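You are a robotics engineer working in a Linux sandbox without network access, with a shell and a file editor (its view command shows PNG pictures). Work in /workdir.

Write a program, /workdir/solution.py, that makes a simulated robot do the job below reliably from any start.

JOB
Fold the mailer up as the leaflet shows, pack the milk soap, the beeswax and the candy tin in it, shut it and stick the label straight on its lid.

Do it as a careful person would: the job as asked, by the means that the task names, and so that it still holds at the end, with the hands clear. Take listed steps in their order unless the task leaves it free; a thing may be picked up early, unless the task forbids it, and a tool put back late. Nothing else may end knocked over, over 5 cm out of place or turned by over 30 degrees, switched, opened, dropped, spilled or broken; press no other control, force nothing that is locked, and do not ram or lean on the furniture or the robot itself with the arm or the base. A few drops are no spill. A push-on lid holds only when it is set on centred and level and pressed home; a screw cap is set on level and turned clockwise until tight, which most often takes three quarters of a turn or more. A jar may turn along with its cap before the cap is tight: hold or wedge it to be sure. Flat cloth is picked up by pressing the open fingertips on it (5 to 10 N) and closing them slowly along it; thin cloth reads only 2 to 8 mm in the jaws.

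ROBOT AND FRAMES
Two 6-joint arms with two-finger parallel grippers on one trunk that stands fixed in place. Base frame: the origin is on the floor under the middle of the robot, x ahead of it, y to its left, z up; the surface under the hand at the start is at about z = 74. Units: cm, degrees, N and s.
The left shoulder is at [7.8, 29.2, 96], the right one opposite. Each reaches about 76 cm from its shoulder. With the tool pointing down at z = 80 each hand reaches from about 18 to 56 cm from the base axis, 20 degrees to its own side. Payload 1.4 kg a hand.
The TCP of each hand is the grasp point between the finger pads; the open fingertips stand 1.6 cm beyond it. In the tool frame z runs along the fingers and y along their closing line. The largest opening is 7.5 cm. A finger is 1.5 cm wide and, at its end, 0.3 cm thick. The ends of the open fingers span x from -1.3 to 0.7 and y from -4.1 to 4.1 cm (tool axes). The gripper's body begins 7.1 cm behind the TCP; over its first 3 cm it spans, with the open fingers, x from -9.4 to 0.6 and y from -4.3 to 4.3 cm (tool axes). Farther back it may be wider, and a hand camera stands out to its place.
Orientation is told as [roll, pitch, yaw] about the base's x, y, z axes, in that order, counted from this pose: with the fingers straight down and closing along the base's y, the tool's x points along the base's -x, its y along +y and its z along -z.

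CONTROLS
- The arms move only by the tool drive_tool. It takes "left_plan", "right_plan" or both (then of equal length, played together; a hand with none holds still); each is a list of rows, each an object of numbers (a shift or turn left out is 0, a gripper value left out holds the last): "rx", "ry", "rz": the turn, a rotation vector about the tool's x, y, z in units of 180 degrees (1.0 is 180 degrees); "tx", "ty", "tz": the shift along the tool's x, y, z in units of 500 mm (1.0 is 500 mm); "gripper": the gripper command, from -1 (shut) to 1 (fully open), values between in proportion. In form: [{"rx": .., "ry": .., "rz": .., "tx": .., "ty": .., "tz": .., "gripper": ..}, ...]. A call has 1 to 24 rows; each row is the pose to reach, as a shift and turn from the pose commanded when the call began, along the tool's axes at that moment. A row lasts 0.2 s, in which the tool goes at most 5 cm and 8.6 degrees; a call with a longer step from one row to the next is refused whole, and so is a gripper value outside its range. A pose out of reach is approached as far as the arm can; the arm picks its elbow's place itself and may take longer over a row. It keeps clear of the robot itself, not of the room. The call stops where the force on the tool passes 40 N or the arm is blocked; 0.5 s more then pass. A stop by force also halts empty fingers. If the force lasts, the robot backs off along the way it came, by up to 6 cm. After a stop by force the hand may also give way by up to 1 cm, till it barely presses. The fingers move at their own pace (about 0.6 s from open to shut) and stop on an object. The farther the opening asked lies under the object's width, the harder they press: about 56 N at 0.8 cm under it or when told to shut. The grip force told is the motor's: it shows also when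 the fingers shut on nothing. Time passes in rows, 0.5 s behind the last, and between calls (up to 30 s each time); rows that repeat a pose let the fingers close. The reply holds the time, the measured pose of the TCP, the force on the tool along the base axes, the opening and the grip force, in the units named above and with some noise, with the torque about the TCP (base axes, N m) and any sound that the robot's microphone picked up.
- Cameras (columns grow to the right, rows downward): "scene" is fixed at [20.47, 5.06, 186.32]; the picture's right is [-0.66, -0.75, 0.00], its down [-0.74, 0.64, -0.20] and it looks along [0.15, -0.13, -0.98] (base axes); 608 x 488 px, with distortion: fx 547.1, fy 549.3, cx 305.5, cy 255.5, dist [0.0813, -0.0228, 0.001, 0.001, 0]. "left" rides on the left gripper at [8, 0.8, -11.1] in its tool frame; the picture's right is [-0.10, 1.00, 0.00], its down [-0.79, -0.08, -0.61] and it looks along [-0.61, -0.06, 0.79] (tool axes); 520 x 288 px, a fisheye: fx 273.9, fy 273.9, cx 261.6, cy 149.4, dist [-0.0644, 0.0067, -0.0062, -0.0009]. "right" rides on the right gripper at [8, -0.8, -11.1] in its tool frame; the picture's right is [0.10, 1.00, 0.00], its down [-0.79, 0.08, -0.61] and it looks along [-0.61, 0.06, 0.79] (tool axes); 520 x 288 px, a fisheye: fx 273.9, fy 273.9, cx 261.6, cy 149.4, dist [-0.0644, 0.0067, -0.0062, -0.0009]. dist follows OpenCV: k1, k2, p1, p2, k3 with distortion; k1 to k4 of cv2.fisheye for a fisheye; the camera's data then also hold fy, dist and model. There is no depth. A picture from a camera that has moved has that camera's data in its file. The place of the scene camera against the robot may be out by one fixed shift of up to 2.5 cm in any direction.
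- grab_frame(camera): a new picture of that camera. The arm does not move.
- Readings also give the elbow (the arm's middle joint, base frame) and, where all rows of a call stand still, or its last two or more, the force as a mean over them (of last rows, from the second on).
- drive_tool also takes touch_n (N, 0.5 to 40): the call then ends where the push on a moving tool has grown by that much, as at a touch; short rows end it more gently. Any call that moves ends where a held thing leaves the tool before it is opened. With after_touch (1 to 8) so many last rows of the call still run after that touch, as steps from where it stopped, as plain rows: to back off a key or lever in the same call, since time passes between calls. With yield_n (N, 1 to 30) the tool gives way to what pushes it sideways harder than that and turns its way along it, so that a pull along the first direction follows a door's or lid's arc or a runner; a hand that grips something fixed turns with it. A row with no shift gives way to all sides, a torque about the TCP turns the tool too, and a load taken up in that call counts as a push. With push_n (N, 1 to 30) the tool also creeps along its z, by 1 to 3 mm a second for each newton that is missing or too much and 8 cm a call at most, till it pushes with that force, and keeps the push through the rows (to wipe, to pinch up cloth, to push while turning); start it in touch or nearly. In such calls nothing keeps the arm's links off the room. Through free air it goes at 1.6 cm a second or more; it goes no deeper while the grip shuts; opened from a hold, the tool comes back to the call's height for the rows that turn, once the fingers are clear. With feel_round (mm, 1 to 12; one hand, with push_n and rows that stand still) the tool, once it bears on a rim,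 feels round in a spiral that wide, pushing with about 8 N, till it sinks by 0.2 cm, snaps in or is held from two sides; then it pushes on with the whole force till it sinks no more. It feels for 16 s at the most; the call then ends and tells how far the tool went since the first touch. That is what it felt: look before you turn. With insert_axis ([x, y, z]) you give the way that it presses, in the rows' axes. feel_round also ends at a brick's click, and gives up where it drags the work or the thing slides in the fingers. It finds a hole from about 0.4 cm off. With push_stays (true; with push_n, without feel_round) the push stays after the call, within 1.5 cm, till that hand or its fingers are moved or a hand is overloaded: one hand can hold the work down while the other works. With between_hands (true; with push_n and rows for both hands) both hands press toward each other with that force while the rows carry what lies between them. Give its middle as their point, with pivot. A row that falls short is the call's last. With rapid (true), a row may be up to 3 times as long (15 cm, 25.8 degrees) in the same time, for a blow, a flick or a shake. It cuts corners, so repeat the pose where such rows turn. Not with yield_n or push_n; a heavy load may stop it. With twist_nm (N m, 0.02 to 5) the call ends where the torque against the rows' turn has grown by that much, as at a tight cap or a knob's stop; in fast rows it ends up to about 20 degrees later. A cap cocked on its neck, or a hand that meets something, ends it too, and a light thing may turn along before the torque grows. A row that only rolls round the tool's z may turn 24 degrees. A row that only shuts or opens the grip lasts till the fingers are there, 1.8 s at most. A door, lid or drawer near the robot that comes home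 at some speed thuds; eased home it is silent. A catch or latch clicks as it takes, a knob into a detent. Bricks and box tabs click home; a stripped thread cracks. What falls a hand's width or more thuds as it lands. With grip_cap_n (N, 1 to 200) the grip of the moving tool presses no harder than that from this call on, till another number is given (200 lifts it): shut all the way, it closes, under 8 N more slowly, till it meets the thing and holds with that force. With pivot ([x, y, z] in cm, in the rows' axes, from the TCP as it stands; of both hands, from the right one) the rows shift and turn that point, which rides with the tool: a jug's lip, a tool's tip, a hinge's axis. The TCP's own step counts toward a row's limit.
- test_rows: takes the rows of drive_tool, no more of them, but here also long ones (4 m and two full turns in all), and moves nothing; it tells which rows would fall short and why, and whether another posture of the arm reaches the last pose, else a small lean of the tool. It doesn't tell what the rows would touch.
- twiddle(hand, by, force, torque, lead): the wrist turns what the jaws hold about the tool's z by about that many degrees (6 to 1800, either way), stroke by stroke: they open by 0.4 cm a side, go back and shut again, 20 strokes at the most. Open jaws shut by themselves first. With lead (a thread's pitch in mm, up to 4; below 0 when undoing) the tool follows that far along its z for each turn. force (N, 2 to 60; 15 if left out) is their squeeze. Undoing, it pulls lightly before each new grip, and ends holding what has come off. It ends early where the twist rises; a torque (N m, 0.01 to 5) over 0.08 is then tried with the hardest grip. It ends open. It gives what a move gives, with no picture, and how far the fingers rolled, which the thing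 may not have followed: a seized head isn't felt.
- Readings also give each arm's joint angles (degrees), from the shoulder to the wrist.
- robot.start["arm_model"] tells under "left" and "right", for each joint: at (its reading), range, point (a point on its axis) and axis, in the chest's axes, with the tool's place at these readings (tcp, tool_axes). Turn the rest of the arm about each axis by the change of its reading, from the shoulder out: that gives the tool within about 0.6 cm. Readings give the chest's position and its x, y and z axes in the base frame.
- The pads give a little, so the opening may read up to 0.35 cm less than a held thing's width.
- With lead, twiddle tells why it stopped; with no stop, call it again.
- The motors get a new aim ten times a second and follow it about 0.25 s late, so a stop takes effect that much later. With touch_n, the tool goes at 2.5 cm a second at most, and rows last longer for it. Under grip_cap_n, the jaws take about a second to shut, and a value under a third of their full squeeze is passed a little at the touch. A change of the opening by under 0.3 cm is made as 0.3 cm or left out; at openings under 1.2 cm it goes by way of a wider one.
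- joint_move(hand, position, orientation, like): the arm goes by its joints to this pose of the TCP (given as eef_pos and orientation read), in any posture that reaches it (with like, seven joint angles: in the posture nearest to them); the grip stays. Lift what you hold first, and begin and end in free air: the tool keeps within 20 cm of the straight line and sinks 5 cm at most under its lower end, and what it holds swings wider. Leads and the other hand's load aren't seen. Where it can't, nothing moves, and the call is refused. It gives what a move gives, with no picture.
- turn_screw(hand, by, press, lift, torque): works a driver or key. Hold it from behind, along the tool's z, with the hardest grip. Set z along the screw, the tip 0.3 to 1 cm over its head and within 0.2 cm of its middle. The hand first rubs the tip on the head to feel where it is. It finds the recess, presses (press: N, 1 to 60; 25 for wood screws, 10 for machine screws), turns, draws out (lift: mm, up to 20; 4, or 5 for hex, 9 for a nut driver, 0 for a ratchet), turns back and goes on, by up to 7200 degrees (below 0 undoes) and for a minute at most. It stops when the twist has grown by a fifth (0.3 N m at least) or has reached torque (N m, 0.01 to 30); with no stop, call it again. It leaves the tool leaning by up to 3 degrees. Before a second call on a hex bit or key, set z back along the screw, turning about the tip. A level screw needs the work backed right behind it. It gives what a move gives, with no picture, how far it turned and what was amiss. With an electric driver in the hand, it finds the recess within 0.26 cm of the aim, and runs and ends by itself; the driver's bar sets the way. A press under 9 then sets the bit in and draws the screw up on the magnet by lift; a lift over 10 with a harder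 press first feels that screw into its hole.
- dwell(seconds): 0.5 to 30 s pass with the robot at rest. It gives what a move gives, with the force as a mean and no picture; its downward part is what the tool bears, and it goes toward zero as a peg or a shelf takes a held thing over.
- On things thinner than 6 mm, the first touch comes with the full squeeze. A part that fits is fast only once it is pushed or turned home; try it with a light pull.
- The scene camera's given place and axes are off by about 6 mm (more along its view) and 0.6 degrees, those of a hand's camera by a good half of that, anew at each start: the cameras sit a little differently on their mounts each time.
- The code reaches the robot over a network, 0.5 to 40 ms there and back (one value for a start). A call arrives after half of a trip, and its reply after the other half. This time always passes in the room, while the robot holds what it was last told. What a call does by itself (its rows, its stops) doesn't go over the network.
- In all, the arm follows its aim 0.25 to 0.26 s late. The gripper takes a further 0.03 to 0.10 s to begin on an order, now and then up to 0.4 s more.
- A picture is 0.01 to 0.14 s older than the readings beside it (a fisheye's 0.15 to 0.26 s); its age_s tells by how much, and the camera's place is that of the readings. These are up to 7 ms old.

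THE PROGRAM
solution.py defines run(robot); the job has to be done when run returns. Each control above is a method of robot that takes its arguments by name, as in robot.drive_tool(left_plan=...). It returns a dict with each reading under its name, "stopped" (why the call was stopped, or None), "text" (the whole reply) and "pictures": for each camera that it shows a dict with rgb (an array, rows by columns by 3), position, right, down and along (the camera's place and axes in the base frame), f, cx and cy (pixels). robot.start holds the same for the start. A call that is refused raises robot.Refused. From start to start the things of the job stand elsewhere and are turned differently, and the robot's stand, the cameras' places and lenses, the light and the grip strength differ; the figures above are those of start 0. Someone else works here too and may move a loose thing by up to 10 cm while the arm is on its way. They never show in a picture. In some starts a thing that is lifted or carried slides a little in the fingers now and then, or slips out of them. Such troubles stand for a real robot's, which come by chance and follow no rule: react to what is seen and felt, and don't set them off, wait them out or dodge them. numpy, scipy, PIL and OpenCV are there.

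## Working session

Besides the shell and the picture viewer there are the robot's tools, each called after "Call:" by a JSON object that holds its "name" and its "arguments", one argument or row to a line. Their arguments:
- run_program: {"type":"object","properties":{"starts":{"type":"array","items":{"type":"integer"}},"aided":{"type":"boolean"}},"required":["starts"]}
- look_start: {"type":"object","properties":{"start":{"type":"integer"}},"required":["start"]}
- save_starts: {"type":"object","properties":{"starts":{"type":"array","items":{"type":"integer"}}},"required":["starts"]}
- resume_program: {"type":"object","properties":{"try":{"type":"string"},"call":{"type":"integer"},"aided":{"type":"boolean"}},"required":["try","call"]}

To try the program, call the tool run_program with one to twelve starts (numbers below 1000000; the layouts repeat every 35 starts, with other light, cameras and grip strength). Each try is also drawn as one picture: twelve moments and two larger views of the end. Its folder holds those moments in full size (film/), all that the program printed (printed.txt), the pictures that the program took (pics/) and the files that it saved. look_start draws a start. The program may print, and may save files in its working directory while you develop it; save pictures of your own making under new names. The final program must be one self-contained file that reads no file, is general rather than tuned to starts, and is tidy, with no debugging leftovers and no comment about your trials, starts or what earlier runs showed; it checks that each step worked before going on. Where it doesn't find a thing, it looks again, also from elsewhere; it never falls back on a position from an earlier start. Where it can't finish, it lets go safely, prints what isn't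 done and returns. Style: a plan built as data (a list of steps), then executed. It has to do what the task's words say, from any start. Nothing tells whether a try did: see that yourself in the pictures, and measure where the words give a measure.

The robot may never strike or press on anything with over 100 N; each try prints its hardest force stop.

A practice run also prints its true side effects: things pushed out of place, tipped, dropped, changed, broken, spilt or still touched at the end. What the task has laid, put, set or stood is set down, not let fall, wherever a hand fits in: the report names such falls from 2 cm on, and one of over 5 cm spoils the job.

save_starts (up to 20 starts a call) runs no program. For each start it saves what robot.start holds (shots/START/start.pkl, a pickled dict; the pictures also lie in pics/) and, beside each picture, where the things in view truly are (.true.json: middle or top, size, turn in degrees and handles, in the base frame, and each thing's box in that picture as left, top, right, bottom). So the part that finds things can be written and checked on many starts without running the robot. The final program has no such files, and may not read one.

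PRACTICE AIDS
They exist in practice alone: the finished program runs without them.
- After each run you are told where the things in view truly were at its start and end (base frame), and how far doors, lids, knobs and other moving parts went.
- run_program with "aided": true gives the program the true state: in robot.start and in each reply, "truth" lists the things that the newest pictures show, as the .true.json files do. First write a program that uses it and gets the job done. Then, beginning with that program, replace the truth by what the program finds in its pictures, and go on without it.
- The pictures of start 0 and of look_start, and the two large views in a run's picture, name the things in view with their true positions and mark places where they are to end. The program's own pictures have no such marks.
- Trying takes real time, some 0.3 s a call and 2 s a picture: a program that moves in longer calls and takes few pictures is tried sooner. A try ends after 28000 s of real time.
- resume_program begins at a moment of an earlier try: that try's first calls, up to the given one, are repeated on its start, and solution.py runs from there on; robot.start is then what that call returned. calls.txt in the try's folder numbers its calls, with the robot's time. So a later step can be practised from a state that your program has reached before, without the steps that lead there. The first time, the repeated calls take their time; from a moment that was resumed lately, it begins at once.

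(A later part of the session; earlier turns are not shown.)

```bash
cd /workdir; cat src/80_job.py
```

```text
# ---------------------------------------------------------------- the job

RESTING, STOWED = 45, 85   # how far an arm swings out: clear of the mailer, or of the whole table
BOX_LEANS = (30, 26, 34, 22, 38)
ANY_LEAN = range(0, 51, 5)
NUDGE = np.array([1.2, 1.2, 5])   # a site that changes by more than this has moved


class Job:
    """What is known of the room, and the actions of the plan. Each action checks its result and
    raises Trouble if it is wanting; called again, it goes on from the state that it finds."""

    def __init__(self, robot):
        self.room = Room()
        self.rig = Rig(robot, self.room.arms)
        self.sights = {hand: [] for hand in HANDS}
        self.holder, self.held_at, self.carried, self.label_hold = None, None, None, None
        self.packed, self.clicked, self.failed_grips = [], [], Counter()
        self.overview, self.loose, self.tries = None, (), 0
        self.upset = self.closing = False

    def angle(self, crease):
        return self.room.angles.get(crease, 0)

    # ------------------------------------------------------------ moving

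    def travel(self, hand, goal):
        start = self.rig.aimed[hand]
        if norm(goal.point - start.point) + norm(turn_between(goal.axes, start.axes)) > 0.5:
            others = self.rig.hulls(OTHER[hand])
            self.rig.follow({hand: find_way(self.room, hand, start, goal, others, self.tries)})

    def park(self, hand, swing=RESTING):
        self.travel(hand, self.room.arms[hand].parked(swing, self.rig.aimed[hand].width))

    def rest(self):
        for hand in HANDS:
            if not (self.holder and self.holder.hand == hand):
                self.park(hand)
                if hand in self.rig.unsure:
                    self.rig.synchronise(hand)

    def play(self, script, site):
        """Play a script that is written in the frame of a site (None: of the room)."""
        for entry in script:
            match entry:
                case Move():
                    self.rig.move(entry, site)
                case Travel(hand, None):
                    self.park(hand)
                case Travel(hand, goal):
                    self.travel(hand, goal if site is None else placed_goal(site, goal))
                case Scoop():
                    self.scoop(entry, site)
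                case Seat(moves) if 'click' not in self.rig.heard:
                    self.play(moves, site)
                case Wait(seconds):
                    self.rig.call('dwell', seconds=seconds)
                case Folded(angles):
                    self.room.place_mailer(self.room.site, {**self.room.angles, **angles})
                case Glance():
                    self.glance()
                case Holding(hand, least, most) if not least <= self.rig.opening(hand) <= most:
                    raise Trouble(f'the {hand} hand is {self.rig.opening(hand)} cm open')

    def scoop(self, entry, site):
        """A finger that has lost the edge is held back by it instead of sliding underneath."""
        for _ in range(5):
            self.play(entry.moves, site)
            lag = self.rig.aimed[entry.hand].point - self.rig.contact(entry.hand)
            if lag @ frame(site)[0] @ entry.ahead < 1.1:
                return
            self.rig.move(entry.undo, site)
        raise Trouble('the finger does not get under the card')

    def hold(self, holder):
        """Change to this hold on the mailer, or to none."""
        if self.holder is not holder:
            if self.holder:
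                self.play(self.holder.leave, self.held_at)
                self.holder = None
            self.rest()
            if holder:
                self.play(holder.take, self.room.site)
                self.holder, self.held_at = holder, self.room.site

    def back_off(self):
        """After trouble: put down what is carried, open the fingers, draw back and park."""
        self.holder, self.upset = None, self.room.site is not None
        for action, hand in product((self.unload, self.draw_back, self.park, self.rig.synchronise), HANDS):
            try:
                action(hand)
            except Trouble as trouble:
                print(f'Backing off the {hand} hand: {trouble}')

    def unload(self, hand):
        if hand == 'left' and self.carried in ITEMS:
            holding, self.carried = held(ITEMS[self.carried]), None
            self.rig.call('dwell', seconds=1)
            if self.rig.opening(hand) > holding.least:
                goal = pushing(self.rig.aimed[hand], ZERO)
                lowered = shifted(goal, UP * (TABLE + 0.9 - goal.point[2]))
                self.rig.move(move(hand, lowered, step=0.8, touch_n=20))

    def draw_back(self, hand):
        goal = pushing(self.rig.aimed[hand], ZERO)
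        if goal.point[2] < TABLE + 22 and not (hand == 'right' and self.carried == 'label'):
            opened = goal._replace(width=min(self.rig.opening(hand) + 1.2, 7.5))
            self.rig.move(move(hand, goal, opened, hold=2))
            self.rig.move(move(hand, shifted(opened, UP - 6 * goal.axes[:, 2]), step=1.5))

    # ------------------------------------------------------------ looking

    def picture(self, camera):
        data, pose, _ = self.rig.frame(camera)
        picture = Picture(data, *pose)
        picture.keep_to_table(self.room)
        return picture

    def look(self, *pictures):
        """Find the mailer and its loose creases anew; if it is not where it was, search for it."""
        room, pictures = self.room, pictures or [self.picture('scene')]
        found = locate_mailer(pictures, room.site, room.angles, self.loose)
        if found[2] > 0.08:
            site = search_mailer(pictures[0], room.site, room.angles)
            found = min(found, locate_mailer(pictures, site, room.angles, self.loose),
                        key=lambda state: state[2])
        if found[2] > 0.25:
            raise Trouble('the mailer does not look as it should')
        room.place_mailer(*found[:2])

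    def glance(self):
        """Someone may have moved the mailer while the arm was on its way."""
        picture = self.picture('scene')
        site, _, doubt = locate_mailer([picture], self.room.site, self.room.angles)
        if norm((site - self.room.site) / NUDGE) > 1 or doubt > 0.25:
            raise Trouble('the mailer has moved')
        return picture

    def sighted(self, picture, name, around=None):
        """A thing's site in a picture, sought on all the table or only around a place."""
        room, steepness = self.room, unit(picture.position - GRID)[..., 2]
        x, y = GRID[..., 0] - room.near, GRID[..., 1]
        where = (x > 0) & (x < 50) & (y > room.right) & (y < room.left) & (room.off_leaflet(GRID) > 1)
        if around is None:
            where &= steepness > 0.45
        else:
            where &= (steepness > 0.25) & (norm(GRID[..., :2] - around[:2]) < 16)
        if name == 'label':
            return find_label(picture, where)
        return find_item(picture, name, where & (norm(GRID[..., :2] - room.site[:2]) > 9))

    def find(self, name, picture):
        """A thing's site from the scene camera's picture, or else from a hand's camera."""
        room, hand = self.room, 'right' if name == 'label' else 'left'
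        aims = [room.items[name]] if name in room.items else []
        aims += [(room.near + x, SIGN[hand] * y) for x, y in product((12, 34, 23), (46, 28, 10))]
        site = self.sighted(picture, name)
        for aim in aims:
            if site is None:
                self.travel(hand, overlook(room, hand, [*aim[:2], TABLE]))
                site = self.sighted(self.picture(hand), name)
        if site is None:
            raise Trouble(f'the {name} is nowhere to be seen')
        return site

    def take_stock(self):
        """Find the mailer and the items anew, on the table or in the box."""
        if 'lid' in self.loose:
            self.look_at_lid()
        else:
            self.park('left', STOWED + 20 * (self.tries % 2))
            picture = self.picture('scene')
            self.look(picture)
            if len(self.clicked) == 2 and not self.closing:
                self.packed = [name for name in ITEMS if shows_in_box(picture, name, self.room.site)]
            self.room.items = {name: self.find(name, picture)
                               for name in ITEMS if name not in self.packed}
        self.upset = False

    def survey(self):
        room, rig = self.room, self.rig
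        for hand in HANDS:
            rig.synchronise(hand)
        for hand in sorted(HANDS, key=lambda hand: -SIGN[hand] * rig.aimed[hand].point[1]):
            self.park(hand, STOWED + (0, 20, -20)[self.tries % 3])
        data = rig.frame('scene')[0]
        picture = Picture(data, *camera_pose(data))
        find_table(picture, room)
        picture.keep_to_table(room)
        site, rig.scene_pose, agreeing = seat_scene_camera(picture, find_blank(picture)[0])
        if agreeing < 80:
            raise Trouble('the blank is not to be seen')
        room.place_mailer(site, FLAT)
        picture = self.overview = Picture(data, *rig.scene_pose)
        find_table(picture, room)
        find_leaflet(picture, room, site)
        room.label = self.find('label', picture)
        room.items = {name: self.find(name, picture) for name in ITEMS}

    def calibrate(self, views):
        """Learn how each arm's readings are off from its camera's views of the flat blank."""
        for hand, arm in self.room.arms.items():
            site, sights, fresh = self.room.site, self.sights[hand], []
            for goal in choose_views(self.room, hand, at_site(site, 5 * X[None])[0],
                                     views + min(self.tries, 3), [sight.q for sight in sights]):
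                self.travel(hand, goal)
                fresh.append(sight_of_blank(*self.rig.frame(hand), self.room))
            self.park(hand)
            self.look()
            if norm((self.room.site - site) / [0.5, 0.5, 1.5]) > 1:
                raise Trouble('the blank has moved')
            sights += filter(None, fresh)
            if len(sights) < 3 or calibrate(arm, sights) < 0.7 * len(sights):
                sights.clear()
                raise Trouble(f'the views of the {hand} hand do not agree')
            self.rig.adopt(hand, self.rig.sent[hand])

    # ------------------------------------------------------------ folding

    def grips(self):
        """The grips, by name, in which the mailer can be moved as it now is; and their approaches."""
        if self.room.angles:
            return {hand: partial(by_front_wall, hand) for hand in HANDS}, [(2.6,)]
        return {(k, spin): partial(in_notches, self.room.arms, notches, spin)
                for k, notches in enumerate(NOTCH_PAIRS) for spin in (60, -30)}, NOTCH_APPROACH

    def bring(self, facing, scripts):
        """Take the mailer to where the hands can play these scripts, and clear the items away."""
        room, rows = self.room, [row for script in scripts for row in moments(script)]
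        if self.angle('lid') > 20:
            return
        self.loose = ('back',) if room.angles else ()
        for attempt in range(7):
            slack = min(room.slack(rows, room.site).min(), room.mailer_slack(room.site[None])[0])
            if slack >= 0.4:
                return self.clear_way(rows, [room.site], [])
            grips, approaches = self.grips()
            names, grips = zip(*grips.items())
            routes = Routes(room, grips, approaches, [self.failed_grips[name] for name in names])
            target, best = choose_site(room, rows, facing, routes)
            if best < -1.2 - 0.3 * self.tries:
                raise Trouble('there is no room for the next folds')
            if slack >= min(best - 0.5, 0.3 - 0.1 * attempt):
                return self.clear_way(rows, [room.site], [])
            legs = routes.legs(target)
            self.clear_way(rows, np.concatenate([sites for _, sites in legs]),
                           [pair for k, sites in legs for pair in grips[k](sites).items()])
            k, sites = legs[0]
            self.shift(names[k], grips[k], sites)
        raise Trouble('the mailer does not get to its place')

    def shift(self, name, grip, sites):
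        """Take the mailer through the sites in one grip, and see where it has got to."""
        room = self.room
        self.failed_grips[name] += 1
        if room.angles:
            self.hold(WALL_HOLD[name])
            self.play(carry(name, sites), None)
            self.held_at = sites[-1]
        else:
            self.rest()
            self.play(slide_blank(grip, sites), None)
        self.failed_grips[name] -= 1
        room.place_mailer(sites[-1], room.angles)
        self.rest()
        self.look()
        if self.holder and norm((room.site - self.held_at) / NUDGE) > 1:
            self.hold(None)

    def fold(self, holder, script, least):
        """Play a script under a hold, unless its creases already stand at their `least` angles.
        Of each pair of these the first is demanded at the first try, the second later on."""
        def wanting(which):
            return [name for name, angles in least.items() if self.angle(name) < angles[which]]

        if not wanting(0):
            return
        if self.tries and holder and holder is not BASE_HOLD:
            self.bring(0, [holder.take + holder.bear + script])
        self.hold(holder)
        if holder and not self.rig.aimed[holder.hand].force.any():
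            self.play(holder.bear, self.held_at)
        self.loose = tuple(dict.fromkeys(['back', *least]))
        self.play(script, self.room.site)
        self.rest()
        self.look()
        for name in wanting(min(self.tries, 1)):
            raise Trouble(f'the {name} stands at only {self.angle(name):.0f} degrees')

    def crease(self, holder, write, wall, least):
        self.fold(holder, write(self.angle(wall)), {wall: least})

    def roll(self, holder, hand):
        script = roll_side_wall(hand, curled=hand + ' top' in self.room.angles)
        self.fold(holder, script, {hand + ' outer': (80, 78)})

    def click(self, hand):
        """Press a rolled wall till its tabs are heard to click home."""
        if hand in self.clicked:
            return
        self.hold(None)
        self.look()
        self.play((reseat_tabs(hand) if self.tries else []) + click_side_wall(hand), self.room.site)
        self.rest()
        self.loose = ('back', hand + ' outer')
        self.look()
        if self.angle(hand + ' outer') < 78:
            self.rig.heard = ''
        if 'click' not in self.rig.heard:
            raise Trouble(f'the {hand} wall did not click')
        self.room.place_mailer(self.room.site, {**self.room.angles, **side_folded(hand)})
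        self.clicked.append(hand)
        self.rig.heard = ''

    # ------------------------------------------------------------ the items

    def clear_way(self, rows, sites, tracks):
        """Move the items that lie where the mailer or the hands will pass, or behind the mailer."""
        room = self.room
        tracks = tracks + [(hand, placed_goal(sites[-1], stack([row[hand] for row in rows if hand in row])))
                           for hand in HANDS]
        card = at_site(sites, surface_points(room.angles, 3.0)).reshape(-1, 3)
        behind = GRID[::4, ::4][GRID[::4, ::4, 1] < sites[-1][1] + 14]
        busy = KDTree(np.r_[trodden(room, tracks), card[card[:, 2] < TABLE + 3], behind][:, :2])

        def helps(name):
            now = busy.query(room.items[name][:2])[0]
            return (now < ITEMS[name].length / 2 + 1.5
                    and now + 2 < busy.query(choose_parking(room, name, 30, busy, self.overview)[:2])[0])

        for _ in range(len(room.items) + 2):
            names = list(filter(helps, room.items))
            if names:
                self.hold(None)
                self.relocate(min(names, key=lambda name: not choose_grip(room, name, ANY_LEAN)), busy)

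    def take(self, name, site, lean):
        """Pick up an item, checking its place from just above it."""
        item = ITEMS[name]
        self.play([Travel('left', item_grip(item, lean, 8))], site)
        seen = self.sighted(self.picture('left'), name, site)
        if seen is None and self.tries % 3 < 2:
            raise Trouble(f'the {name} is not where it was')
        change = ZERO if seen is None else site_change(site, seen) * [1, 1, item.length != item.width]
        if norm(change / [3, 3, 25]) > 1:
            self.room.items[name] = seen
            raise Trouble(f'the {name} has moved')
        self.carried = name
        del self.room.items[name]
        self.play(pick_up(item, lean, min(15 + 5 * self.tries, 30)), site + change)

    def relocate(self, name, busy):
        """Put an item where it is out of the way and easy to take; a far one is drawn nearer."""
        room = self.room
        grip = choose_grip(room, name, ANY_LEAN)
        if grip:
            parking = choose_parking(room, name, grip[1], busy, self.overview)
            self.take(name, *grip)
            self.play(set_down(ITEMS[name], grip[1]), parking)
            self.carried, room.items[name] = None, parking
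        else:
            site, script = choose_rake(room, name)
            self.play(script, site)
        self.take_stock()

    def pack(self, name):
        room = self.room
        if name in self.packed:
            return
        self.hold(None)
        self.rest()
        for _ in range(3):
            grip = choose_grip(room, name, BOX_LEANS)
            if grip:
                break
            self.relocate(name, room.surroundings())
        else:
            raise Trouble(f'the {name} is out of reach')
        self.take(name, *grip)
        self.play(put_in(ITEMS[name], grip[1]), room.site)
        self.carried = None
        self.take_stock()
        if name not in self.packed:
            raise Trouble(f'the {name} is not in the box')

    # ------------------------------------------------------------ the lid

    def look_at_lid(self):
        """From above alone, the angles of the lid and of its flap cannot be told apart."""
        self.rest()
        self.travel('right', overlook(self.room, 'right', frame(self.room.site)[1] + 7 * UP, 90, 55, 36))
        side_view = self.picture('right')
        self.park('right')
        self.look(self.picture('scene'), side_view)

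    def wings_inside(self):
        return self.angle('lid') > 25 and min(self.angle(hand + ' wing') for hand in HANDS) > 76

    def flap_inside(self):
        x, _, z = on_panel('tuck', self.room.angles, *PANELS['tuck'].outline[0])
        return x > -WALL_X - 1 and z < LID_TOP - 1

    def closing_script(self):
        """The script that shuts the lid from the state that it is in."""
        lid, tuck = self.room.angles.get('lid', -4), np.clip(self.angle('tuck'), 0, 90)
        if not self.wings_inside():
            twisted = {hand: min(self.angle(hand + ' wing'), 56 if lid < 25 else 92) for hand in HANDS}
            return fold_wings(lid, tuck, twisted) + fold_tuck(tuck) + lower_flap() + press_lid()
        if not self.flap_inside():
            return reach_flap(min(lid, 44), tuck) + fold_tuck(tuck) + lower_flap() + press_lid()
        return [Travel('right', shifted(on_lid(60), 2 * UP)), Glance(), *press_lid()]

    def shut(self):
        self.hold(None)
        self.closing, self.loose = True, ('lid', 'tuck', 'left wing', 'right wing')
        if self.angle('lid') > 47 and not (self.wings_inside() and self.flap_inside()):
            self.play(raise_lid(self.room.angles), self.room.site)
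            self.look_at_lid()
        self.play(self.closing_script(), self.room.site)
        self.look_at_lid()
        if not (self.wings_inside() and self.flap_inside()):
            raise Trouble('the wings and the flap are not all inside the box')
        if self.angle('lid') < 80:
            raise Trouble(f'the lid stands at only {self.angle("lid"):.0f} degrees')
        self.loose = ()
        self.room.place_mailer(self.room.site, SHUT_BOX)
        self.look()

    # ------------------------------------------------------------ the label

    def labelled(self):
        """With both hands away: how the label lies on the lid, or None."""
        self.rest()
        picture = self.picture('scene')
        self.look(picture)
        return fit_label(picture, self.room.site, np.eye(3), LID_TOP * UP)

    def fetch_label(self):
        room = self.room
        if self.carried or self.label_hold and self.labelled() is not None:
            return
        self.park('right', STOWED)
        room.label = self.find('label', self.picture('scene'))
        hold, pitch, pull = choose_peeling(room, self.failed_grips)
        self.failed_grips[hold, pitch] += 1
        approach, *peeling = peel_label(hold, pitch, pull)
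        self.play([approach], room.label)
        seen = self.sighted(self.picture('right'), 'label')
        if seen is not None and norm(site_change(room.label, seen) / [3, 3, 20]) > 1 and not self.tries:
            raise Trouble('the label has moved')
        self.play(peeling, room.label)
        self.carried, self.label_hold = 'label', hold

    def lay_label(self):
        """Hold the label over the lid, see how it sits in the fingers and lay it to suit."""
        room = self.room
        if not self.carried:
            return
        pitch = choose_laying(room, self.label_hold)[0]
        approach, *laying = lay_label(self.label_hold, pitch)
        self.play([approach], room.site)
        change = fit_label(self.glance(), room.site, *label_over_lid(pitch, 3)[1:])
        self.carried = None
        if change is None:
            raise Trouble('the label is not in the fingers')
        site = room.site - change[2] * UP
        self.play(laying, site - frame(site)[0] @ (change * [1, 1, 0]))
        if self.labelled() is None:
            self.carried = 'label'
            raise Trouble('the label has not stayed on the lid')

    def press_label(self):
        self.play(press_label(), self.room.site)
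        change = self.labelled()
        if change is None:
            raise Trouble('the label is not on the lid')
        print(f'The label lies {norm(change[:2]):.1f} cm off the middle of the lid, '
              f'turned by {abs(change[2]):.0f} degrees.')


# ---------------------------------------------------------------- the plan

# `action` is a method of Job; after a failure the plan goes on from so many steps `back`.
Step = namedtuple('Step', 'name action arguments back', defaults=((), 0))
TRIES = 8

BASE_HOLD = base_hold()
WALL_HOLD = {hand: wall_hold(hand) for hand in HANDS}
END_WALLS = [lift_front_wall(), BASE_HOLD.bear + lift_back_wall() + fold_back_wall(),
             fold_front_wall(), WALL_HOLD['left'].take]
CLOSING = [fold_wings(-4, 0, dict.fromkeys(HANDS, 0)) + fold_tuck(0) + lower_flap() + press_lid(),
           lay_label(LabelHold(0, -1), 30) + press_label()]


def side_steps(hand, back_wall_free):
    """The steps for one side. The back wall gives way until the first side holds it."""
    holder = WALL_HOLD[OTHER[hand]]
    ears, back, lift, roll = scripts = [write(hand) for write in (
        fold_ears, right_back_wall, lift_side_wall, roll_side_wall)]

    def upright(least):
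        step = Step('stand the back wall upright', Job.fold, (holder, back, {'back': least}))
        return [step] if back_wall_free else []

    before, after = upright((78, 72)), upright((84, 78))
    return [
        Step(f'place the mailer for its {hand} side', Job.bring,
             (0, [sum(scripts, holder.take + holder.bear), click_side_wall(hand)])),
        *before,
        Step(f'fold the {hand} ears in', Job.fold,
             (holder, ears, {hand + ' front ear': (45, -90), hand + ' back ear': (62, 50)}),
             len(before)),
        *after,
        Step(f'lift the {hand} wall', Job.fold, (holder, lift, {hand + ' outer': (25, 20)})),
        Step(f'roll the {hand} wall over the ears', Job.roll, (holder, hand), 1 + len(after)),
        Step(f'click the {hand} wall home', Job.click, (hand,), 1)]


PLAN = [
    Step('find the blank, the items and the label', Job.survey),
    Step('calibrate the arms', Job.calibrate, (4,)),
    Step('turn the blank across the table', Job.bring, (90, END_WALLS)),
    Step('calibrate the arms again', Job.calibrate, (5,)),
    Step('lift the front wall', Job.fold, (None, lift_front_wall(), {'front': (12, 10)})),
    Step('lift the back wall', Job.fold, (BASE_HOLD, lift_back_wall(), {'back': (30, 25)})),
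    Step('fold the back wall up', Job.crease, (BASE_HOLD, fold_back_wall, 'back', (75, 70))),
    Step('fold the front wall up', Job.crease, (None, fold_front_wall, 'front', (72, 65))),
    *side_steps('right', back_wall_free=True),
    *side_steps('left', back_wall_free=False),
    Step('place the box for packing', Job.bring, (0, CLOSING)),
    *[Step(f'pack the {name}', Job.pack, (name,)) for name in ITEMS],
    Step('place the box for closing', Job.bring, (0, CLOSING)),
    Step('shut the lid with its wings and its flap inside', Job.shut, back=1),
    Step('peel the label off', Job.fetch_label),
    Step('lay the label on the lid', Job.lay_label, back=1),
    Step('press the label down', Job.press_label)]


def run(robot):
    job, failures, index = Job(robot), Counter(), 0
    while index < len(PLAN) and failures[index] < TRIES:
        step, job.tries = PLAN[index], failures[index]
        try:
            if job.upset:
                job.take_stock()
            step.action(job, *step.arguments)
            index += 1
        except Trouble as trouble:
            print(f'Trouble in "{step.name}": {trouble}')
            failures[index] += 1
            job.back_off()
            if failures[index] < TRIES:
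                index -= step.back
    if index < len(PLAN):
        print('Not done:', '; '.join(step.name for step in PLAN[index:]))
    else:
        print('The mailer is folded, packed, shut and labelled.')
```

```bash
cd /workdir; cat src/40_scripts.py
```

```text
# ---------------------------------------------------------------- scripts

# The entries of a script:
Move = namedtuple('Move', 'goals step turn hold options')   # straight through the hands' goals
Travel = namedtuple('Travel', 'hand goal')                  # by a free path; no goal: to rest
Scoop = namedtuple('Scoop', 'hand ahead moves undo')        # repeated till the edge is caught
Seat = namedtuple('Seat', 'moves')                          # left out once a click has been heard
Wait = namedtuple('Wait', 'seconds')
Folded = namedtuple('Folded', 'angles')                     # where the creases should now stand
Glance = namedtuple('Glance', '')                           # the mailer must not have moved
Holding = namedtuple('Holding', 'hand least most')          # the opening must lie in this range

# One hand's hold on the mailer while the other works: the scripts to take it, to bear down on
# it and to leave it.
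Hold = namedtuple('Hold', 'hand take bear leave')


def both(goals, step=4.0, turn=6.5, hold=0, **options):
    return Move(goals, step, turn, hold, options)


def move(hand, *goals, **how):
    return both({hand: list(goals)}, **how)


def shifted(goal, shift):
    return goal._replace(point=goal.point + shift)


def pushing(goal, force):
    return goal._replace(force=np.array(force, float))


def placed_goal(site, goal):
    """A goal given in the frame of a site, in the room's frame."""
    axes, origin = frame(site)
    return goal._replace(point=apply(axes, goal.point) + origin, axes=axes @ goal.axes,
                         force=apply(axes, goal.force))


def pointing(point, along, camera_side, width=0.0, force=ZERO):
    z = unit(along)
    x = unit(camera_side - dot(camera_side, z)[..., None] * z)
    axes = np.stack([x, np.cross(z, x), z], -1)
    return Goal(np.array(point, float), axes, width, np.array(force, float), ZERO)


def leaning(point, toward, tilt, width=0.0, force=ZERO):
    """Fingers down and tilted so that they point toward a bearing, the camera trailing."""
    c, s = cos_sin(np.asarray(tilt, float)[..., None])
    return pointing(point, s * heading(toward) - c * UP, -heading(toward), width, force)


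def stance(origin, ahead, near):
    """Goals for a hand that works along `ahead` (u), with its camera on the `near` side (v).
    `tilt` lays the hand back against u and `lean` toward v; `finger` picks the leading (1) or
    trailing (-1) pad as the contact and `corner` a point along its end."""
    origin, basis = np.array([*origin, 0.0]), np.c_[ahead, near, UP]
    handedness = round(np.linalg.det(basis))
    upright = np.array([[0, 1, 0], [1, 0, 0], [0, 0, -1.0]])

    def goal(u, v, z, tilt=0, lean=0, yaw=0, spin=0, width=0.0, force=ZERO, finger=0, corner=0):
        axes = rot(yaw * UP) @ rot(-tilt * Y) @ rot(-lean * X) @ rot(spin * UP) @ upright
        return Goal(origin + basis @ [u, v, z], basis @ axes * [1, handedness, 1], width,
                    basis @ force, np.array([corner, finger * width / 2 * handedness, 0]))
    return goal


def side_stance(hand, y=WALL_Y):
    return stance((0, SIGN[hand] * y), -SIGN[hand] * Y, -X)


def press(hand, goal, force, height):
    """Come down on a point from a height and bear on it."""
    return [move(hand, shifted(goal, UP * height), shifted(goal, UP)),
            move(hand, goal, pushing(goal, force), step=0.4)]


def scoop(hand, at, length, v):
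    """Get a finger under a flat panel whose edge lies at u = -length: its pad lifts the edge by
    friction, and the hand then rolls back about a corner of the pad till the edge slides up it."""
    def pad(u, z, force=ZERO, pose=(7, 0, 10)):
        return at(u - length, v - 0.7, z, *pose, width=3.8, force=force, finger=-1, corner=-0.7)

    down, push = (0, 0, -4), (5, 0, 0.3)
    moves = [move(hand, pad(-1.2, 3), pad(-1.2, 1.2)),
             move(hand, pad(-1.2, 0), pad(-1.2, 0, down), pad(0.1, 0, down), pad(0.1, 0, (5, 0, -4)),
                  pad(0.1, 0, push), pad(0.2, 1.3, push), step=0.4),
             move(hand, pad(0.2, 1.3, push, (15, 20, 10)), pad(0.2, 1.3, push, (38, 23, -2)), turn=5),
             move(hand, at(1.5 - length, v, 1.2, 48, 10, width=3.8, finger=-1), step=0.6)]
    undo = move(hand, pad(-1.5, 1.5, pose=(40, 10, 0)), pad(-2, 3))
    return [Travel(hand, pad(-1.2, 4)), Scoop(hand, pad(1, 0).point - pad(0, 0).point, moves, undo)]


def arc(at, v, radius, tilts, **pose):
    """Goals behind a wall that is hinged at u = 0 and stands at some angle."""
    def goal(angle, push=0.0):
        c, s = cos_sin(angle)
        return at(-radius * c - 0.45 * s, v, radius * s - 0.45 * c + CARD / 2,
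                  np.interp(angle, *tilts), force=(push * s, 0, push * c), **pose)
    return goal


def swing(hand, behind, start, end, push):
    angles = np.linspace(start, end, 9)[1:]
    return move(hand, behind(start), *[behind(a, push) for a in angles], step=1.2, hold=2)


def glide(hand, behind, start, end):
    return move(hand, *[behind(a) for a in np.linspace(start, end, 6)], step=2)


def crease(hand, behind, start, standing):
    """Fold a wall far over and hold it there, so that it springs back to about upright."""
    meeting = max(start, standing - 8)
    return [glide(hand, behind, start, meeting), swing(hand, behind, meeting, 131, 5.5),
            move(hand, behind(140, 10.5), behind(148, 13), step=1.2, hold=2), Wait(6),
            glide(hand, behind, 148, 75)]


# Notches in the left half of the flat blank's outline that take a fingertip: x, y and the way out.
FRONT_NOTCH, BACK_NOTCH, THUMB_NOTCH = (-6.3, 14.8, 135), (6.3, 14.8, 45), (-11.7, 0, 180)
WING_NOTCH, TUCK_NOTCH = (12.5, 10.8, 75), (23.4, 8.3, 50)
NOTCH_PAIRS = [(np.multiply(a, [1, side, side]), np.multiply(b, [1, -side, -side]))
               for a, b in ((BACK_NOTCH, FRONT_NOTCH), (WING_NOTCH, FRONT_NOTCH),
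                            (TUCK_NOTCH, FRONT_NOTCH), (BACK_NOTCH, THUMB_NOTCH),
                            (WING_NOTCH, THUMB_NOTCH), (TUCK_NOTCH, THUMB_NOTCH),
                            (FRONT_NOTCH, BACK_NOTCH), (FRONT_NOTCH, WING_NOTCH),
                            (WING_NOTCH, WING_NOTCH)) for side in (1, -1)]
NOTCH_APPROACH = [(2, 5, 0, 0), (2, 1.2, 0, 0)]
TRAILING_REACH = 44.5   # beyond this a fingertip leads its wrist, and digs in if it slides outward


def in_notches(arms, notches, spin, site, out=0.0, z=0.0, squeeze=2.5, down=3.0):
    """In the room's frame: the left and the right fingertip in two notches of the blank."""
    points = at_site(site, np.array([(x, y, z) + out * heading(way) for x, y, way in notches]))
    points, goals = np.moveaxis(points, -2, 0), {}
    for hand, point, opposite in zip(HANDS, points, points[::-1]):
        away = point - arms[hand].shoulder
        tilt = np.clip(2.25 * (norm(away[..., :2]) - TRAILING_REACH), 0, 44) - 7
        goal = leaning(point + 0.011 * (abs(tilt[..., None]) - 12) * UP, bearing(away), tilt, 0.0,
                       squeeze * unit(opposite - point) - down * UP)
        goals[hand] = goal._replace(axes=goal.axes @ rot(SIGN[hand] * spin * UP))
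    return goals


def slide_blank(grip, sites):
    """Take the flat blank through the sites between two fingertips that slide on the table."""
    def through(*poses, **how):
        goals = [grip(*pose) for pose in poses]
        return both({hand: [goal[hand] for goal in goals] for hand in HANDS}, **how)

    first, last = sites[0], sites[-1]
    sliding = through(*[(site,) for site in sites[1:]], step=1.5, hold=1)
    for hand, goals in sliding.goals.items():
        ways = unit(np.diff([goal.point for goal in [grip(first)[hand], *goals]], axis=0))
        goals[:] = [pushing(goal, goal.force + 2.3 * way) for goal, way in zip(goals, ways)]
    high, low = NOTCH_APPROACH
    return [*[Travel(*pair) for pair in grip(first, *high).items()], Glance(), through((first, *low)),
            through((first, 2, 0, 0, 0), (first, 2, 0, 0, 3), (first, 0, 0, 4, 3), step=0.5), sliding,
            through((last, 0, 0, 0, 3), (last, 0.6, 0, 0, 0), (last, 1.1, 2, 0, 0), step=1),
            through((last, 1.1, 6, 0, 0))]


# For the front and back walls the mailer lies across the robot, its lid to the left.
AT_FRONT, AT_BACK = stance((-WALL_X, 0), X, Y), stance((WALL_X, 0), -X, Y)
FROM_FRONT, FROM_BACK = stance((0, 0), X, Y), stance((0, 0), -X, Y)


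def lift_front_wall():
    far = FROM_BACK(-10, 3, CARD, 30, spin=90, width=7.5)
    near = FROM_BACK(-1, 3, CARD, 35, spin=90, width=7.5)
    behind = arc(AT_FRONT, 3, 4.9, ([0, 60], [48, 42]), width=3.8, finger=-1)
    return [Travel('left', shifted(far, 4 * UP)), Glance(), *press('left', far, (-2, 0, -16), 4),
            *scoop('right', AT_FRONT, 6.45, 3),
            move('left', far, shifted(far, 2 * UP), step=1), *press('left', near, (-2, 0, -22), 2),
            swing('right', behind, 15, 58, 5), glide('right', behind, 58, 20),
            move('right', *[AT_FRONT(u, 3, z, 48, width=3.8, finger=-1)
                            for u, z in ((-9, 2), (-10, 6))]),
            move('left', near, shifted(near, 5 * UP)), Folded({'front': 25})]


def base_hold():
    goal = FROM_FRONT(-2.5, 0, CARD, 54)
    out = [FROM_FRONT(u, 0, z, 54) for u, z in ((-2.5, 1), (-6, 6), (-14, 7))]
    return Hold('right', [Travel('right', shifted(goal, 6 * UP)), Glance()],
                press('right', goal, (1, 0, -22), 6), [move('right', goal, *out, step=2.5)])


def lift_back_wall():
    """Raise the back wall by the far end of the lid till a finger fits behind it."""
    def under_tuck(angle, push=0.0):
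        sag = min(1, angle / 20)
        x, _, z = on_panel('tuck', {'back': angle, 'lid': 14 * sag, 'tuck': 4 * sag}, 26.3, 0, -0.4)
        c, s = cos_sin(angle + 16)
        return AT_BACK(WALL_X - x, 0, z, np.interp(angle, [0, 100], [48, 30]), 22, width=4.5,
                       finger=-1, force=(push * s, 0, push * c))

    return [*scoop('left', AT_BACK, 23.35, 0),
            move('left', *[under_tuck(a, 1.3) for a in np.linspace(5, 110, 12)], step=2.5, hold=2),
            move('left', *[under_tuck(a) for a in np.linspace(95, 48, 4)],
                 AT_BACK(-20, 0, 21, 40, 25, width=4.5, finger=-1), AT_BACK(-22, 0, 12, 55, 25)),
            Folded({'back': 50})]


def fold_back_wall(standing=50):
    behind = arc(AT_BACK, 0, 5.3, ([40, 90, 135, 160], [62, 50, 25, 15]), lean=15)
    return [Travel('left', AT_BACK(-15, 0, 7, 62, 20)), move('left', AT_BACK(-12, 0, 6, 62, 15)),
            *crease('left', behind, 32, standing),
            move('left', AT_BACK(-9, 0, 6, 45, 15), AT_BACK(-16, 0, 12, 35, 15)),
            Folded({'back': 83})]


def fold_front_wall(standing=25):
    """The finger pushes beside the thumb notch, and in line with the one that holds the base."""
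    inside = FROM_BACK(-2, 1.5, CARD, 3, 18)
    behind = arc(AT_FRONT, 2, 5.1, ([30, 130], [55, 54]))
    return [Travel('left', FROM_BACK(3, 2, 9, 3, 22)), Glance(),
            move('left', FROM_BACK(3, 1.5, 3, 3, 18)), *press('left', inside, (-2, 0, -20), 2),
            Travel('right', AT_FRONT(-9, 2, 4, 55)), move('right', AT_FRONT(-8, 2, 1, 55)),
            *crease('right', behind, 12, standing), move('right', AT_FRONT(-10, 2, 9, 45)),
            Folded({'front': 85}),
            move('left', inside, shifted(inside, 2 * UP), FROM_BACK(1, 2, 10, 3, 22))]


# From here on the mailer faces the robot, and one hand holds it by the front wall.
def wall_grip(hand, z=3.8, width=0.0):
    return stance((-WALL_X, 0), X, SIGN[hand] * Y)(0, 4, z, 0, 28, width=width)


def wall_hold(hand):
    grip = wall_grip(hand)
    take = [Travel(hand, wall_grip(hand, 10, 4)), Glance(), move(hand, wall_grip(hand, width=4)),
            move(hand, grip, hold=3, grip_cap_n=200), Holding(hand, 0.08, 0.8), Folded({'front': 90})]
    leave = [move(hand, grip), move(hand, wall_grip(hand, width=3), hold=2),
             move(hand, wall_grip(hand, 10, 3))]
    return Hold(hand, take, [move(hand, grip, pushing(grip, -18 * UP), step=0.5)], leave)


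def by_front_wall(hand, sites, out=0.0):
    return {hand: placed_goal(sites, wall_grip(hand, 3.8 + 2 * out, out))}


def carry(hand, sites):
    """In the room's frame: lift the front wall a little and take the mailer through the sites."""
    first, last = (placed_goal(site, wall_grip(hand)) for site in (sites[0], sites[-1]))
    lifted = [placed_goal(site, wall_grip(hand, 4.6)) for site in sites]
    return [move(hand, first, *lifted, last, step=1.5, turn=5), Holding(hand, 0.08, 0.8)]


def fold_ears(hand):
    """The back ear is pushed low and near its crease, because its wall gives way; for the front
    ear the hand leans away from the lid's wing."""
    at, script = side_stance(hand, EAR_Y), []
    for k, name, near, z, poses in ((-1, 'back', 3.4, 2.5, ([56, 55, 45], [12, 30, 40], [0, -15, -22])),
                                    (1, 'front', 4.1, 3.0, ([50, 55, 54], [0, 17, 10], [0, -12, -5]))):
        def behind(angle, push=0.0, radius=None):
            (c, s), radius = cos_sin(angle), radius or np.interp(angle, [-45, 30], [4.2, near])
            normal = np.array([s, -k * c, 0])
            point = np.array([-radius * c, k * (5.75 - radius * s), z]) - 0.6 * normal
            return at(*point, *[np.interp(angle, [0, 90, 155], p) for p in poses],
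                      force=push * normal)

        script += [Travel(hand, at(-11, k * 11, 4, 48, 10 - 12 * k)), move(hand, behind(-62)),
                   move(hand, *[behind(a, 10.2 / near) for a in np.linspace(-45, 155, 12)],
                        step=1.5, hold=12),
                   move(hand, behind(120), behind(75), behind(65, radius=7), step=2.5),
                   Folded({f'{hand} {name} ear': 85})]
    return script


def right_back_wall(hand):
    """Folding the ears knocks the back wall outward; push it upright again by the lid's wing."""
    def behind(x, lean, u=-2.2, push=0.0):
        return side_stance(hand, EAR_Y)(u, -x, 11.5, 56, lean, force=(0, push, 0))

    return [Travel(hand, behind(14, 25, -7.5)), move(hand, behind(14, 25)),
            move(hand, behind(9, 10), behind(4.6, -2, push=2.4), step=1.5, hold=4),
            move(hand, behind(9, 10), behind(9, 10, -8)), Folded({'back': 87})]


def lift_side_wall(hand):
    at = side_stance(hand)
    behind = arc(at, 1, 10.5, ([0, 100], [48, 30]), lean=22, width=4.5, finger=-1)
    return [*scoop(hand, at, 13.47, 0.4), swing(hand, behind, 8, 100, 1.8),
            glide(hand, behind, 100, 35),
            move(hand, at(-13, 1, 8, 45, 22, width=4.5, finger=-1),
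                 at(-17, 1, 7, 58, 22, width=3)), Folded({hand + ' outer': 45})]


def astride(hand, z, width=0.0, push=0.0, v=1.0):
    return side_stance(hand)(0.35, v, z, 0, 26, width=width, force=-push * UP)


def seat_tabs(hand):
    """Stroke down the doubled wall with a light pinch till its tabs enter their slots."""
    strokes = [Seat([move(hand, astride(hand, 1.3, 2), astride(hand, 3.6, 2), step=1.5, hold=1),
                     move(hand, astride(hand, 3.6), hold=6, grip_cap_n=squeeze),
< truncated lines 299-300 >
...              step=0.4, hold=2)])
               for squeeze, push in ((9, 11), (9, 12), (13, 16), (9, 12), (18, 20))]
    return [*strokes, move(hand, astride(hand, 1.5), astride(hand, 1.5, 3), hold=2),
            move(hand, astride(hand, 10, 3, v=4), grip_cap_n=200)]


def roll_side_wall(hand, curled=False):
    """The leading finger rolls the inner wall over while the trailing one backs the outer wall.
    A wall that has sprung back `curled` is pushed upright by the trailing finger instead."""
    at = side_stance(hand)
    behind = arc(at, 1, 10.5, ([0, 100], [58, 58]), lean=22, width=3, finger=1)
    script = [Travel(hand, at(-15, 1, 7, 58, 22, width=3)),
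              move(hand, at(-12, 1, 5, 58, 22, width=3, finger=1)),
              swing(hand, behind, 32, 90, 1.8)]
    stages = [(25, 58, 7.4), (45, 54, 7.4), (70, 46, 7.4), (90, 38, 7.4), (115, 28, 6.2),
              (135, 18, 4.8), (155, 8, 3.2)]
    if curled:
        outside, upright = (at(u, 1, z, 50, 24, width=7.4, finger=-1, force=(push, 0, 0))
                            for u, z, push in ((-10, 3, 0), (-0.7, 3.8, 4)))
        script = [Folded({hand + ' top': 60, hand + ' inner': 45}), Travel(hand, outside),
                  move(hand, upright, step=1.2, hold=2)]
        stages = stages[3:]
    for angle, tilt, width in stages:
        c, s = cos_sin(angle)
        push = 3 * min(1, (180 - angle) / 60)
        goal = at(0.3 + 4.6 * s - 0.2 * c, 1, 6.6 + 4.6 * c, tilt, 26, width=width, finger=1,
                  force=(push * c, 0, -push * s))
        script += [move(hand, goal, step=1.2, hold=2), Folded(side_folded(hand))]
    return [*script, move(hand, astride(hand, 1.2, 4), step=0.8),
            move(hand, astride(hand, 1.2), hold=4), *seat_tabs(hand)]


def reseat_tabs(hand):
    return [Travel(hand, astride(hand, 10, 4, v=4)), move(hand, astride(hand, 2.4, 4), step=1.5),
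            *seat_tabs(hand)]


def click_side_wall(hand):
    top = side_stance(hand)(0.35, 0.5, 6.9, 0, 8, spin=90)
    return [Travel(hand, shifted(top, 3 * UP)), Glance(), *press(hand, top, -14 * UP, 3),
            move(hand, pushing(top, -24 * UP), hold=3), move(hand, top, shifted(top, 3 * UP))]


def item_grip(item, lean, back=0.0):
    """In an item's frame: the open fingers on either side of it, or drawn back from there."""
    goal = leaning(0.8 * UP, 0, lean, item.width + 2.4)
    return shifted(goal, -back * goal.axes[:, 2])


def held(item):
    return Holding('left', item.width - 0.7, item.width + 0.5)


def pick_up(item, lean, squeeze):
    shut = item_grip(item, lean)._replace(width=0.0)
    return [move('left', item_grip(item, lean, 2.5)), move('left', item_grip(item, lean), step=0.8),
            move('left', shut, hold=6, grip_cap_n=squeeze), held(item),
            move('left', shifted(shut, 3 * UP), step=0.8), held(item)]


def set_down(item, lean):
    shut = item_grip(item, lean)._replace(width=0.0)
    return [Travel('left', shifted(shut, 3 * UP)), held(item), move('left', shut, step=0.7, hold=1),
            move('left', item_grip(item, lean), hold=3), move('left', item_grip(item, lean, 6))]


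def rake(item, tilt, camera_side):
    """Reach over a far item, with x pointing away from the shoulder, and draw it nearer."""
    at = stance((0, 0), X, camera_side * Y)
    beyond = item.length / 2 + item.height * np.tan(np.radians(tilt)) + 0.5
    return [Travel('left', at(beyond - 2, 0, 5, tilt)),
            *press('left', at(beyond, 0, 0, tilt), -2 * UP, 3),
            move('left', at(beyond - 15, 0, 0, tilt, force=-2 * UP), step=1.5),
            move('left', at(beyond - 13, 0, 1, tilt), at(beyond - 13, 0, 6, tilt))]


def put_in(item, lean):
    hand, (y, nudged) = 'left', item.place

    def at(y, z, width=0.0, x=0.8):
        return leaning([x, y, z], 0, lean, width)

    script = [Travel(hand, at(15, 4.5, x=-3)), Glance(), held(item),
              move(hand, at(14.5, 9.6, x=-2), at(y, 9.6, x=-1), at(y, 8), step=3), held(item),
              move(hand, at(y, 3), step=1.5), held(item),
              move(hand, at(y, 1.05), step=0.6, hold=2),
              move(hand, at(y, 1, item.width + 0.7), hold=3),
              move(hand, at(y, 3.3, item.width + 0.7), step=1.2)]
    end = at(y, 9.5, item.width + 0.7, -1)
    if nudged != y:
        side, half = np.sign(y), item.width / 2
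        beside, touching = y - side * (half + 1.5), nudged - side * (half + 0.35)
        end = at(beside, 9.5, x=-1)
        script += [move(hand, at(y, 3.4), at(beside, 3.4), hold=1),
                   move(hand, at(beside, 1.1), at(touching, 1.1), at(beside, 1.3), step=0.7)]
    return script + [move(hand, end)]


WING_SLANT = {'left': 37, 'right': 33}   # unlike, so that the wrists pass above one another


def wing_grip(hand, wing, lid, width=0.0, out=0.0, reach=3.9):
    axes, shift = fold_panels({'back': 89, 'lid': lid + 1, hand + ' wing': wing})[hand + ' wing']
    c, s = cos_sin(WING_SLANT[hand])
    along = np.array([-c, -SIGN[hand] * s, 0])
    point = np.array([LID_HINGE + 6.3, SIGN[hand] * (WING_Y + reach), 0]) - out * along
    return pointing(axes @ point + shift, axes @ along, axes @ [-s, SIGN[hand] * c, 0], width)


def across_lid(lean, tilt=25):
    """The axes of the right hand with its fingers down and closing along the mailer's x."""
    return rot(-lean * Y) @ rot(tilt * X) @ np.array([[0, -1, 0], [-1, 0, 0], [0, 0, -1.0]])


def straddle(lid, tuck, radius, push=0.0, lean=10, tilt=25, widest=6.0):
    """The right hand astride the lid's front crease, its nearer pad on the tuck flap."""
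    angles, width = {'back': 90, 'lid': lid, 'tuck': tuck}, widest
    point = on_panel('tuck', angles, TUCK_HINGE + radius, 0, -CARD / 2)
    if tuck > 52:
        c, s = cos_sin(lid)
        depth = (on_panel('lid', angles, 20, 0, -CARD / 2) - point) @ [c, 0, s]
        width = float(np.clip(depth / cos_sin(lid - lean)[0], 0, 7.5))
    c, s = cos_sin(lid + tuck)
    return Goal(point, across_lid(lean, tilt), width, -push * np.array([c, 0, s]), Y * width / 2)


def over_flap(lid, tuck, height, y=-2):
    """The right hand just above the tuck flap, where it keeps the lid from springing back."""
    goal = straddle(lid, tuck, 4.5, tilt=45, widest=min(2 + tuck / 10, 6))
    return shifted(goal, [0, y, height])


def on_lid(lid, push=0.0, width=7.4, lean=0):
    """The right hand's farther pad on the lid."""
    point = on_panel('lid', {'back': 90, 'lid': lid}, LID_HINGE + 6.9, 0, -CARD / 2)
    return Goal(point, across_lid(lean), width, -push * UP, -Y * width / 2)


def lid_stop(x, y, z, push=0.0, toward=35, pitch=27):
    """The left fingertip on the left wall, where it bars the wing and holds the box down."""
    c, s = cos_sin(pitch)
    return pointing([x, y, z], c * heading(-toward) - s * UP, heading(-90 - toward), 0.0,
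                    -push * UP)


STOP_APPROACH = lid_stop(-6, 12.5, 9.5, toward=40)


def fold_wings(lid, tuck, twisted):
    """Pinch both wings, twist them in and lower the lid by them till they are inside the walls.
    The lid would spring back, so the right hand goes above it before the left one lets go."""
    def approach(hand):
        share = np.clip(twisted[hand] / 40, 0, 1)
        return Travel(hand, wing_grip(hand, twisted[hand], lid, 3.5, 4.5 * share, 9.5 - 5.6 * share))

    def wings(*poses, width=0.0, **how):
        return both({hand: [wing_grip(hand, max(wing, twisted[hand]), max(low, min(lid, 8)), width)
                            for wing, low in poses] for hand in HANDS}, **how)

    def let_go(hand):
        return [move(hand, wing_grip(hand, 92, 42, 1.4), hold=2),
                move(hand, wing_grip(hand, 92, 42, 1.4, 4.5), step=1.5)]

    pinched = [Holding(hand, 0.08, 0.8) for hand in HANDS]
    return [*map(approach, HANDS), Glance(), wings((0, lid), width=3.5, step=1.2),
            wings((0, lid), hold=3, grip_cap_n=200), *pinched,
            wings((15, -4), (30, -4), (45, -2), turn=5, hold=1),
            wings((60, 1), (75, 5), (88, 10), (95, 16), turn=5, hold=1),
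            Folded({'lid': 5, 'left wing': 52, 'right wing': 52}), *pinched,
            wings((95, 24), (95, 30), turn=5, hold=1), wings((94, 36), (92, 42), turn=5, hold=1),
            Folded({'lid': 38, 'left wing': 89, 'right wing': 89}), *let_go('right'),
            move('right', shifted(wing_grip('right', 92, 42, 1.4, 4.5), -8 * Y),
                 over_flap(42, tuck, 3, -12), over_flap(42, tuck, 3)),
            move('right', over_flap(42, tuck, 0.75), step=1),
            *let_go('left'), move('left', STOP_APPROACH)]


def reach_flap(lid, tuck):
    """Bring the hands to where folding the wings leaves them."""
    return [Travel('right', over_flap(lid, tuck, 3)), Glance(), Travel('left', STOP_APPROACH),
            move('right', over_flap(lid, tuck, 0.75), over_flap(42, tuck, 0.75), step=1)]


def fold_tuck(tuck):
    """The left fingertip bars the lid's way while the right hand folds the flap over."""
    stages, radii, pushes = np.array([(8, 5.1, 3.5), (22, 5.1, 5.5), (36, 5.1, 6), (50, 5, 6.5),
                                      (65, 4.9, 6.5), (80, 4.7, 6), (95, 4.5, 5), (112, 4.2, 4)]).T

    def folding(lid, tuck, push=None):
        return straddle(lid, tuck, np.interp(tuck, stages, radii),
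                        np.interp(tuck, stages, pushes) if push is None else push,
                        np.interp(tuck, [80, 124], [10, 20]), np.interp(tuck, [0, 60], [40, 25]))

    return [move('left', lid_stop(-5.6, 9, 8.2), lid_stop(-4.3, 7.2, 7.5), lid_stop(-3.5, 6.9, 6.4),
                 lid_stop(-3.5, 6.9, 6.4, 12), step=0.6),
            move('right', folding(42, tuck, 1), folding(46, tuck + 8, 3.5), step=0.7, hold=1),
            *[move('right', folding(46, stage), step=0.7, hold=1)
              for stage in stages if stage > tuck + 12],
            Folded({'tuck': 70})]


def lower_flap():
    """With flap and lid between the fingers, lower the flap into the box."""
    def lowering(lid, tuck, push=3.5):
        return pushing(straddle(lid, tuck, 4, lean=max(20, lid + tuck / 2 - 92)), -push * UP)

    return [move('right', lowering(46, 122, 2), hold=1),
            move('left', lid_stop(-3.6, 6.9, 6.4), lid_stop(-4.6, 7.6, 7.3),
                 lid_stop(-5.4, 9.8, 8.2), lid_stop(-4, 16, 10, 0, 30, 35), step=1),
            Travel('left', None),
            *[move('right', lowering(*stage), step=0.6, hold=1)
              for stage in ((50, 122), (55, 122), (60, 120), (64, 118), (68, 118))],
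            *[move('right', on_lid(lid, 5.5, width, lean), step=0.6, hold=2)
              for lid, width, lean in ((72, 4.4, 22), (76, 4.6, 12), (80, 6, 4))]]


def press_lid():
    return [*[move('right', on_lid(*stage), step=0.6, hold=2)
              for stage in ((86, 6), (90, 6), (90, 14))],
            move('right', on_lid(90), shifted(on_lid(90), 4 * UP)), Folded(SHUT_BOX)]


def raise_lid(angles):
    """Hook the right hand under the side of a flap that has stayed outside, and lift the lid."""
    lid, (c, s) = angles['lid'], cos_sin(angles['lid'] + angles['tuck'] - 5)
    along = rot(82 * UP) @ rot(18 * Y) @ X

    def hook(lid, gap, out=0.0, push=0.0):
        point = on_panel('tuck', {**angles, 'lid': lid}, TUCK_HINGE + 4.4, -6, gap) - out * along
        goal = pointing(point, along, np.cross([c, 0, s], along), 4.5, push * UP)
        return goal._replace(offset=-2.25 * Y)

    on_wall = lid_stop(-4.6, 9.1, 6.9)
    return [Travel('left', shifted(on_wall, 2 * (UP + Y))), Glance(),
            *press('left', on_wall, -8 * UP, 1.5),
            Travel('right', hook(lid, 1.2, 6)), move('right', hook(lid, 1.2), step=1),
            move('right', *[hook(a, 0.3, push=1.5) for a in np.linspace(lid, 33, 5)], step=0.8, hold=3),
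            move('right', hook(35, 1.2), hook(35, 1.2, 6), step=1.2), Folded({'lid': 37}),
            move('left', on_wall, shifted(on_wall, 2 * (UP + Y)))]


# How the right hand holds the label: turned by `yaw` in the label's plane, its camera to one `side`.
LabelHold = namedtuple('LabelHold', 'yaw side')
PINCH_DEPTH, LABEL_SAG = 1.5, 7


def label_grip(hold, point, pitch, width=0.0):
    """The lower pad under a point near the free end of a label that slopes down along x."""
    slope, s = rot(pitch * Y), cos_sin(hold.yaw)[1]
    goal = pointing(point + slope @ [-0.6 * abs(s), -1.6 * s, 0], slope @ heading(hold.yaw),
                    slope @ heading(hold.yaw + 90 * hold.side), width)
    return goal._replace(offset=-hold.side * width / 2 * Y)


def peel_label(hold, pitch, pull):
    """In the frame of the label on its feeder: bend its overhanging end up with the lower pad
    till it lies in line with the fingers, pinch it and draw it off."""
    def grip(bent, width=0.0, below=0.0, back=0.0):
        edge = np.array([-1.5, 0, FEEDER_SIZE[2] + 0.2]) - 3 * rot(bent * Y) @ X
        goal = label_grip(hold, edge + rot(pitch * Y) @ [PINCH_DEPTH, 0, -below], pitch, width)
        return shifted(goal, -back * goal.axes[:, 2])

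    off = ((0, 1), (0.5, 1.8), (0.5 + 0.3 * pull, 2.8), (0.5 + pull, 4.5), (0.5 + pull, 8))
    return [Travel('right', grip(0, 4, -1, 6)),
            move('right', grip(0, 4, 1.1, 3.5), grip(0, 4, 1.1), step=1, hold=1),
            move('right', grip(0, 4), grip(pitch / 2, 2.8), grip(pitch, 1.4), step=0.5, hold=2),
            move('right', grip(pitch), hold=4, grip_cap_n=200),
            move('right', *[shifted(grip(pitch), z * UP - x * X) for x, z in off], step=1)]


def dab(x, y, z=0.0, width=0.0):
    return leaning([x, y, LID_TOP + z], -90, 36, width)


def label_over_lid(pitch, height):
    """Where the label is pinched, and its axes and middle, when its far end is this high."""
    axes, half = rot((pitch + LABEL_SAG) * Y), LABEL_SIZE[0] / 2
    middle = np.array([half - 0.3, 0, LID_TOP + height]) - half * axes[:, 0]
    return middle - (half - PINCH_DEPTH) * axes[:, 0], axes, middle


def lay_label(hold, pitch):
    """Set the label's far end on the lid, lay it down, hold it there and slide the fingers off."""
    def over(height):
        return label_grip(hold, label_over_lid(pitch, height)[0], pitch)

    laid, opened = (label_grip(hold, np.array([-2.9, 0, LID_TOP + 1]), pitch, width)
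                    for width in (0.0, 1.3))
    return [Travel('right', over(3)), move('right', over(0), over(-1.1), laid, step=0.7, hold=1),
            Travel('left', dab(3, 0, 3)), *press('left', dab(3, 0), -6 * UP, 3),
            move('right', opened, hold=3), move('right', shifted(opened, -4.5 * X), step=0.6),
            move('right', shifted(opened, 4 * UP - 6 * X)), Travel('right', None),
            move('left', dab(3, 0), dab(3, 0, 2))]


def press_label():
    script = [Travel('left', dab(2, 0, 2.5, 3.4))]
    for x, y in product((2, -2), (-2.2, 0, 2.2)):
        on, over = dab(x, y, 0, 3.4), dab(x, y, 1.3, 3.4)
        script.append(move('left', over, on, pushing(on, -10 * UP), on, over, step=0.8))
    return script + [move('left', dab(-2, 2.2, 4, 3.4))]
```

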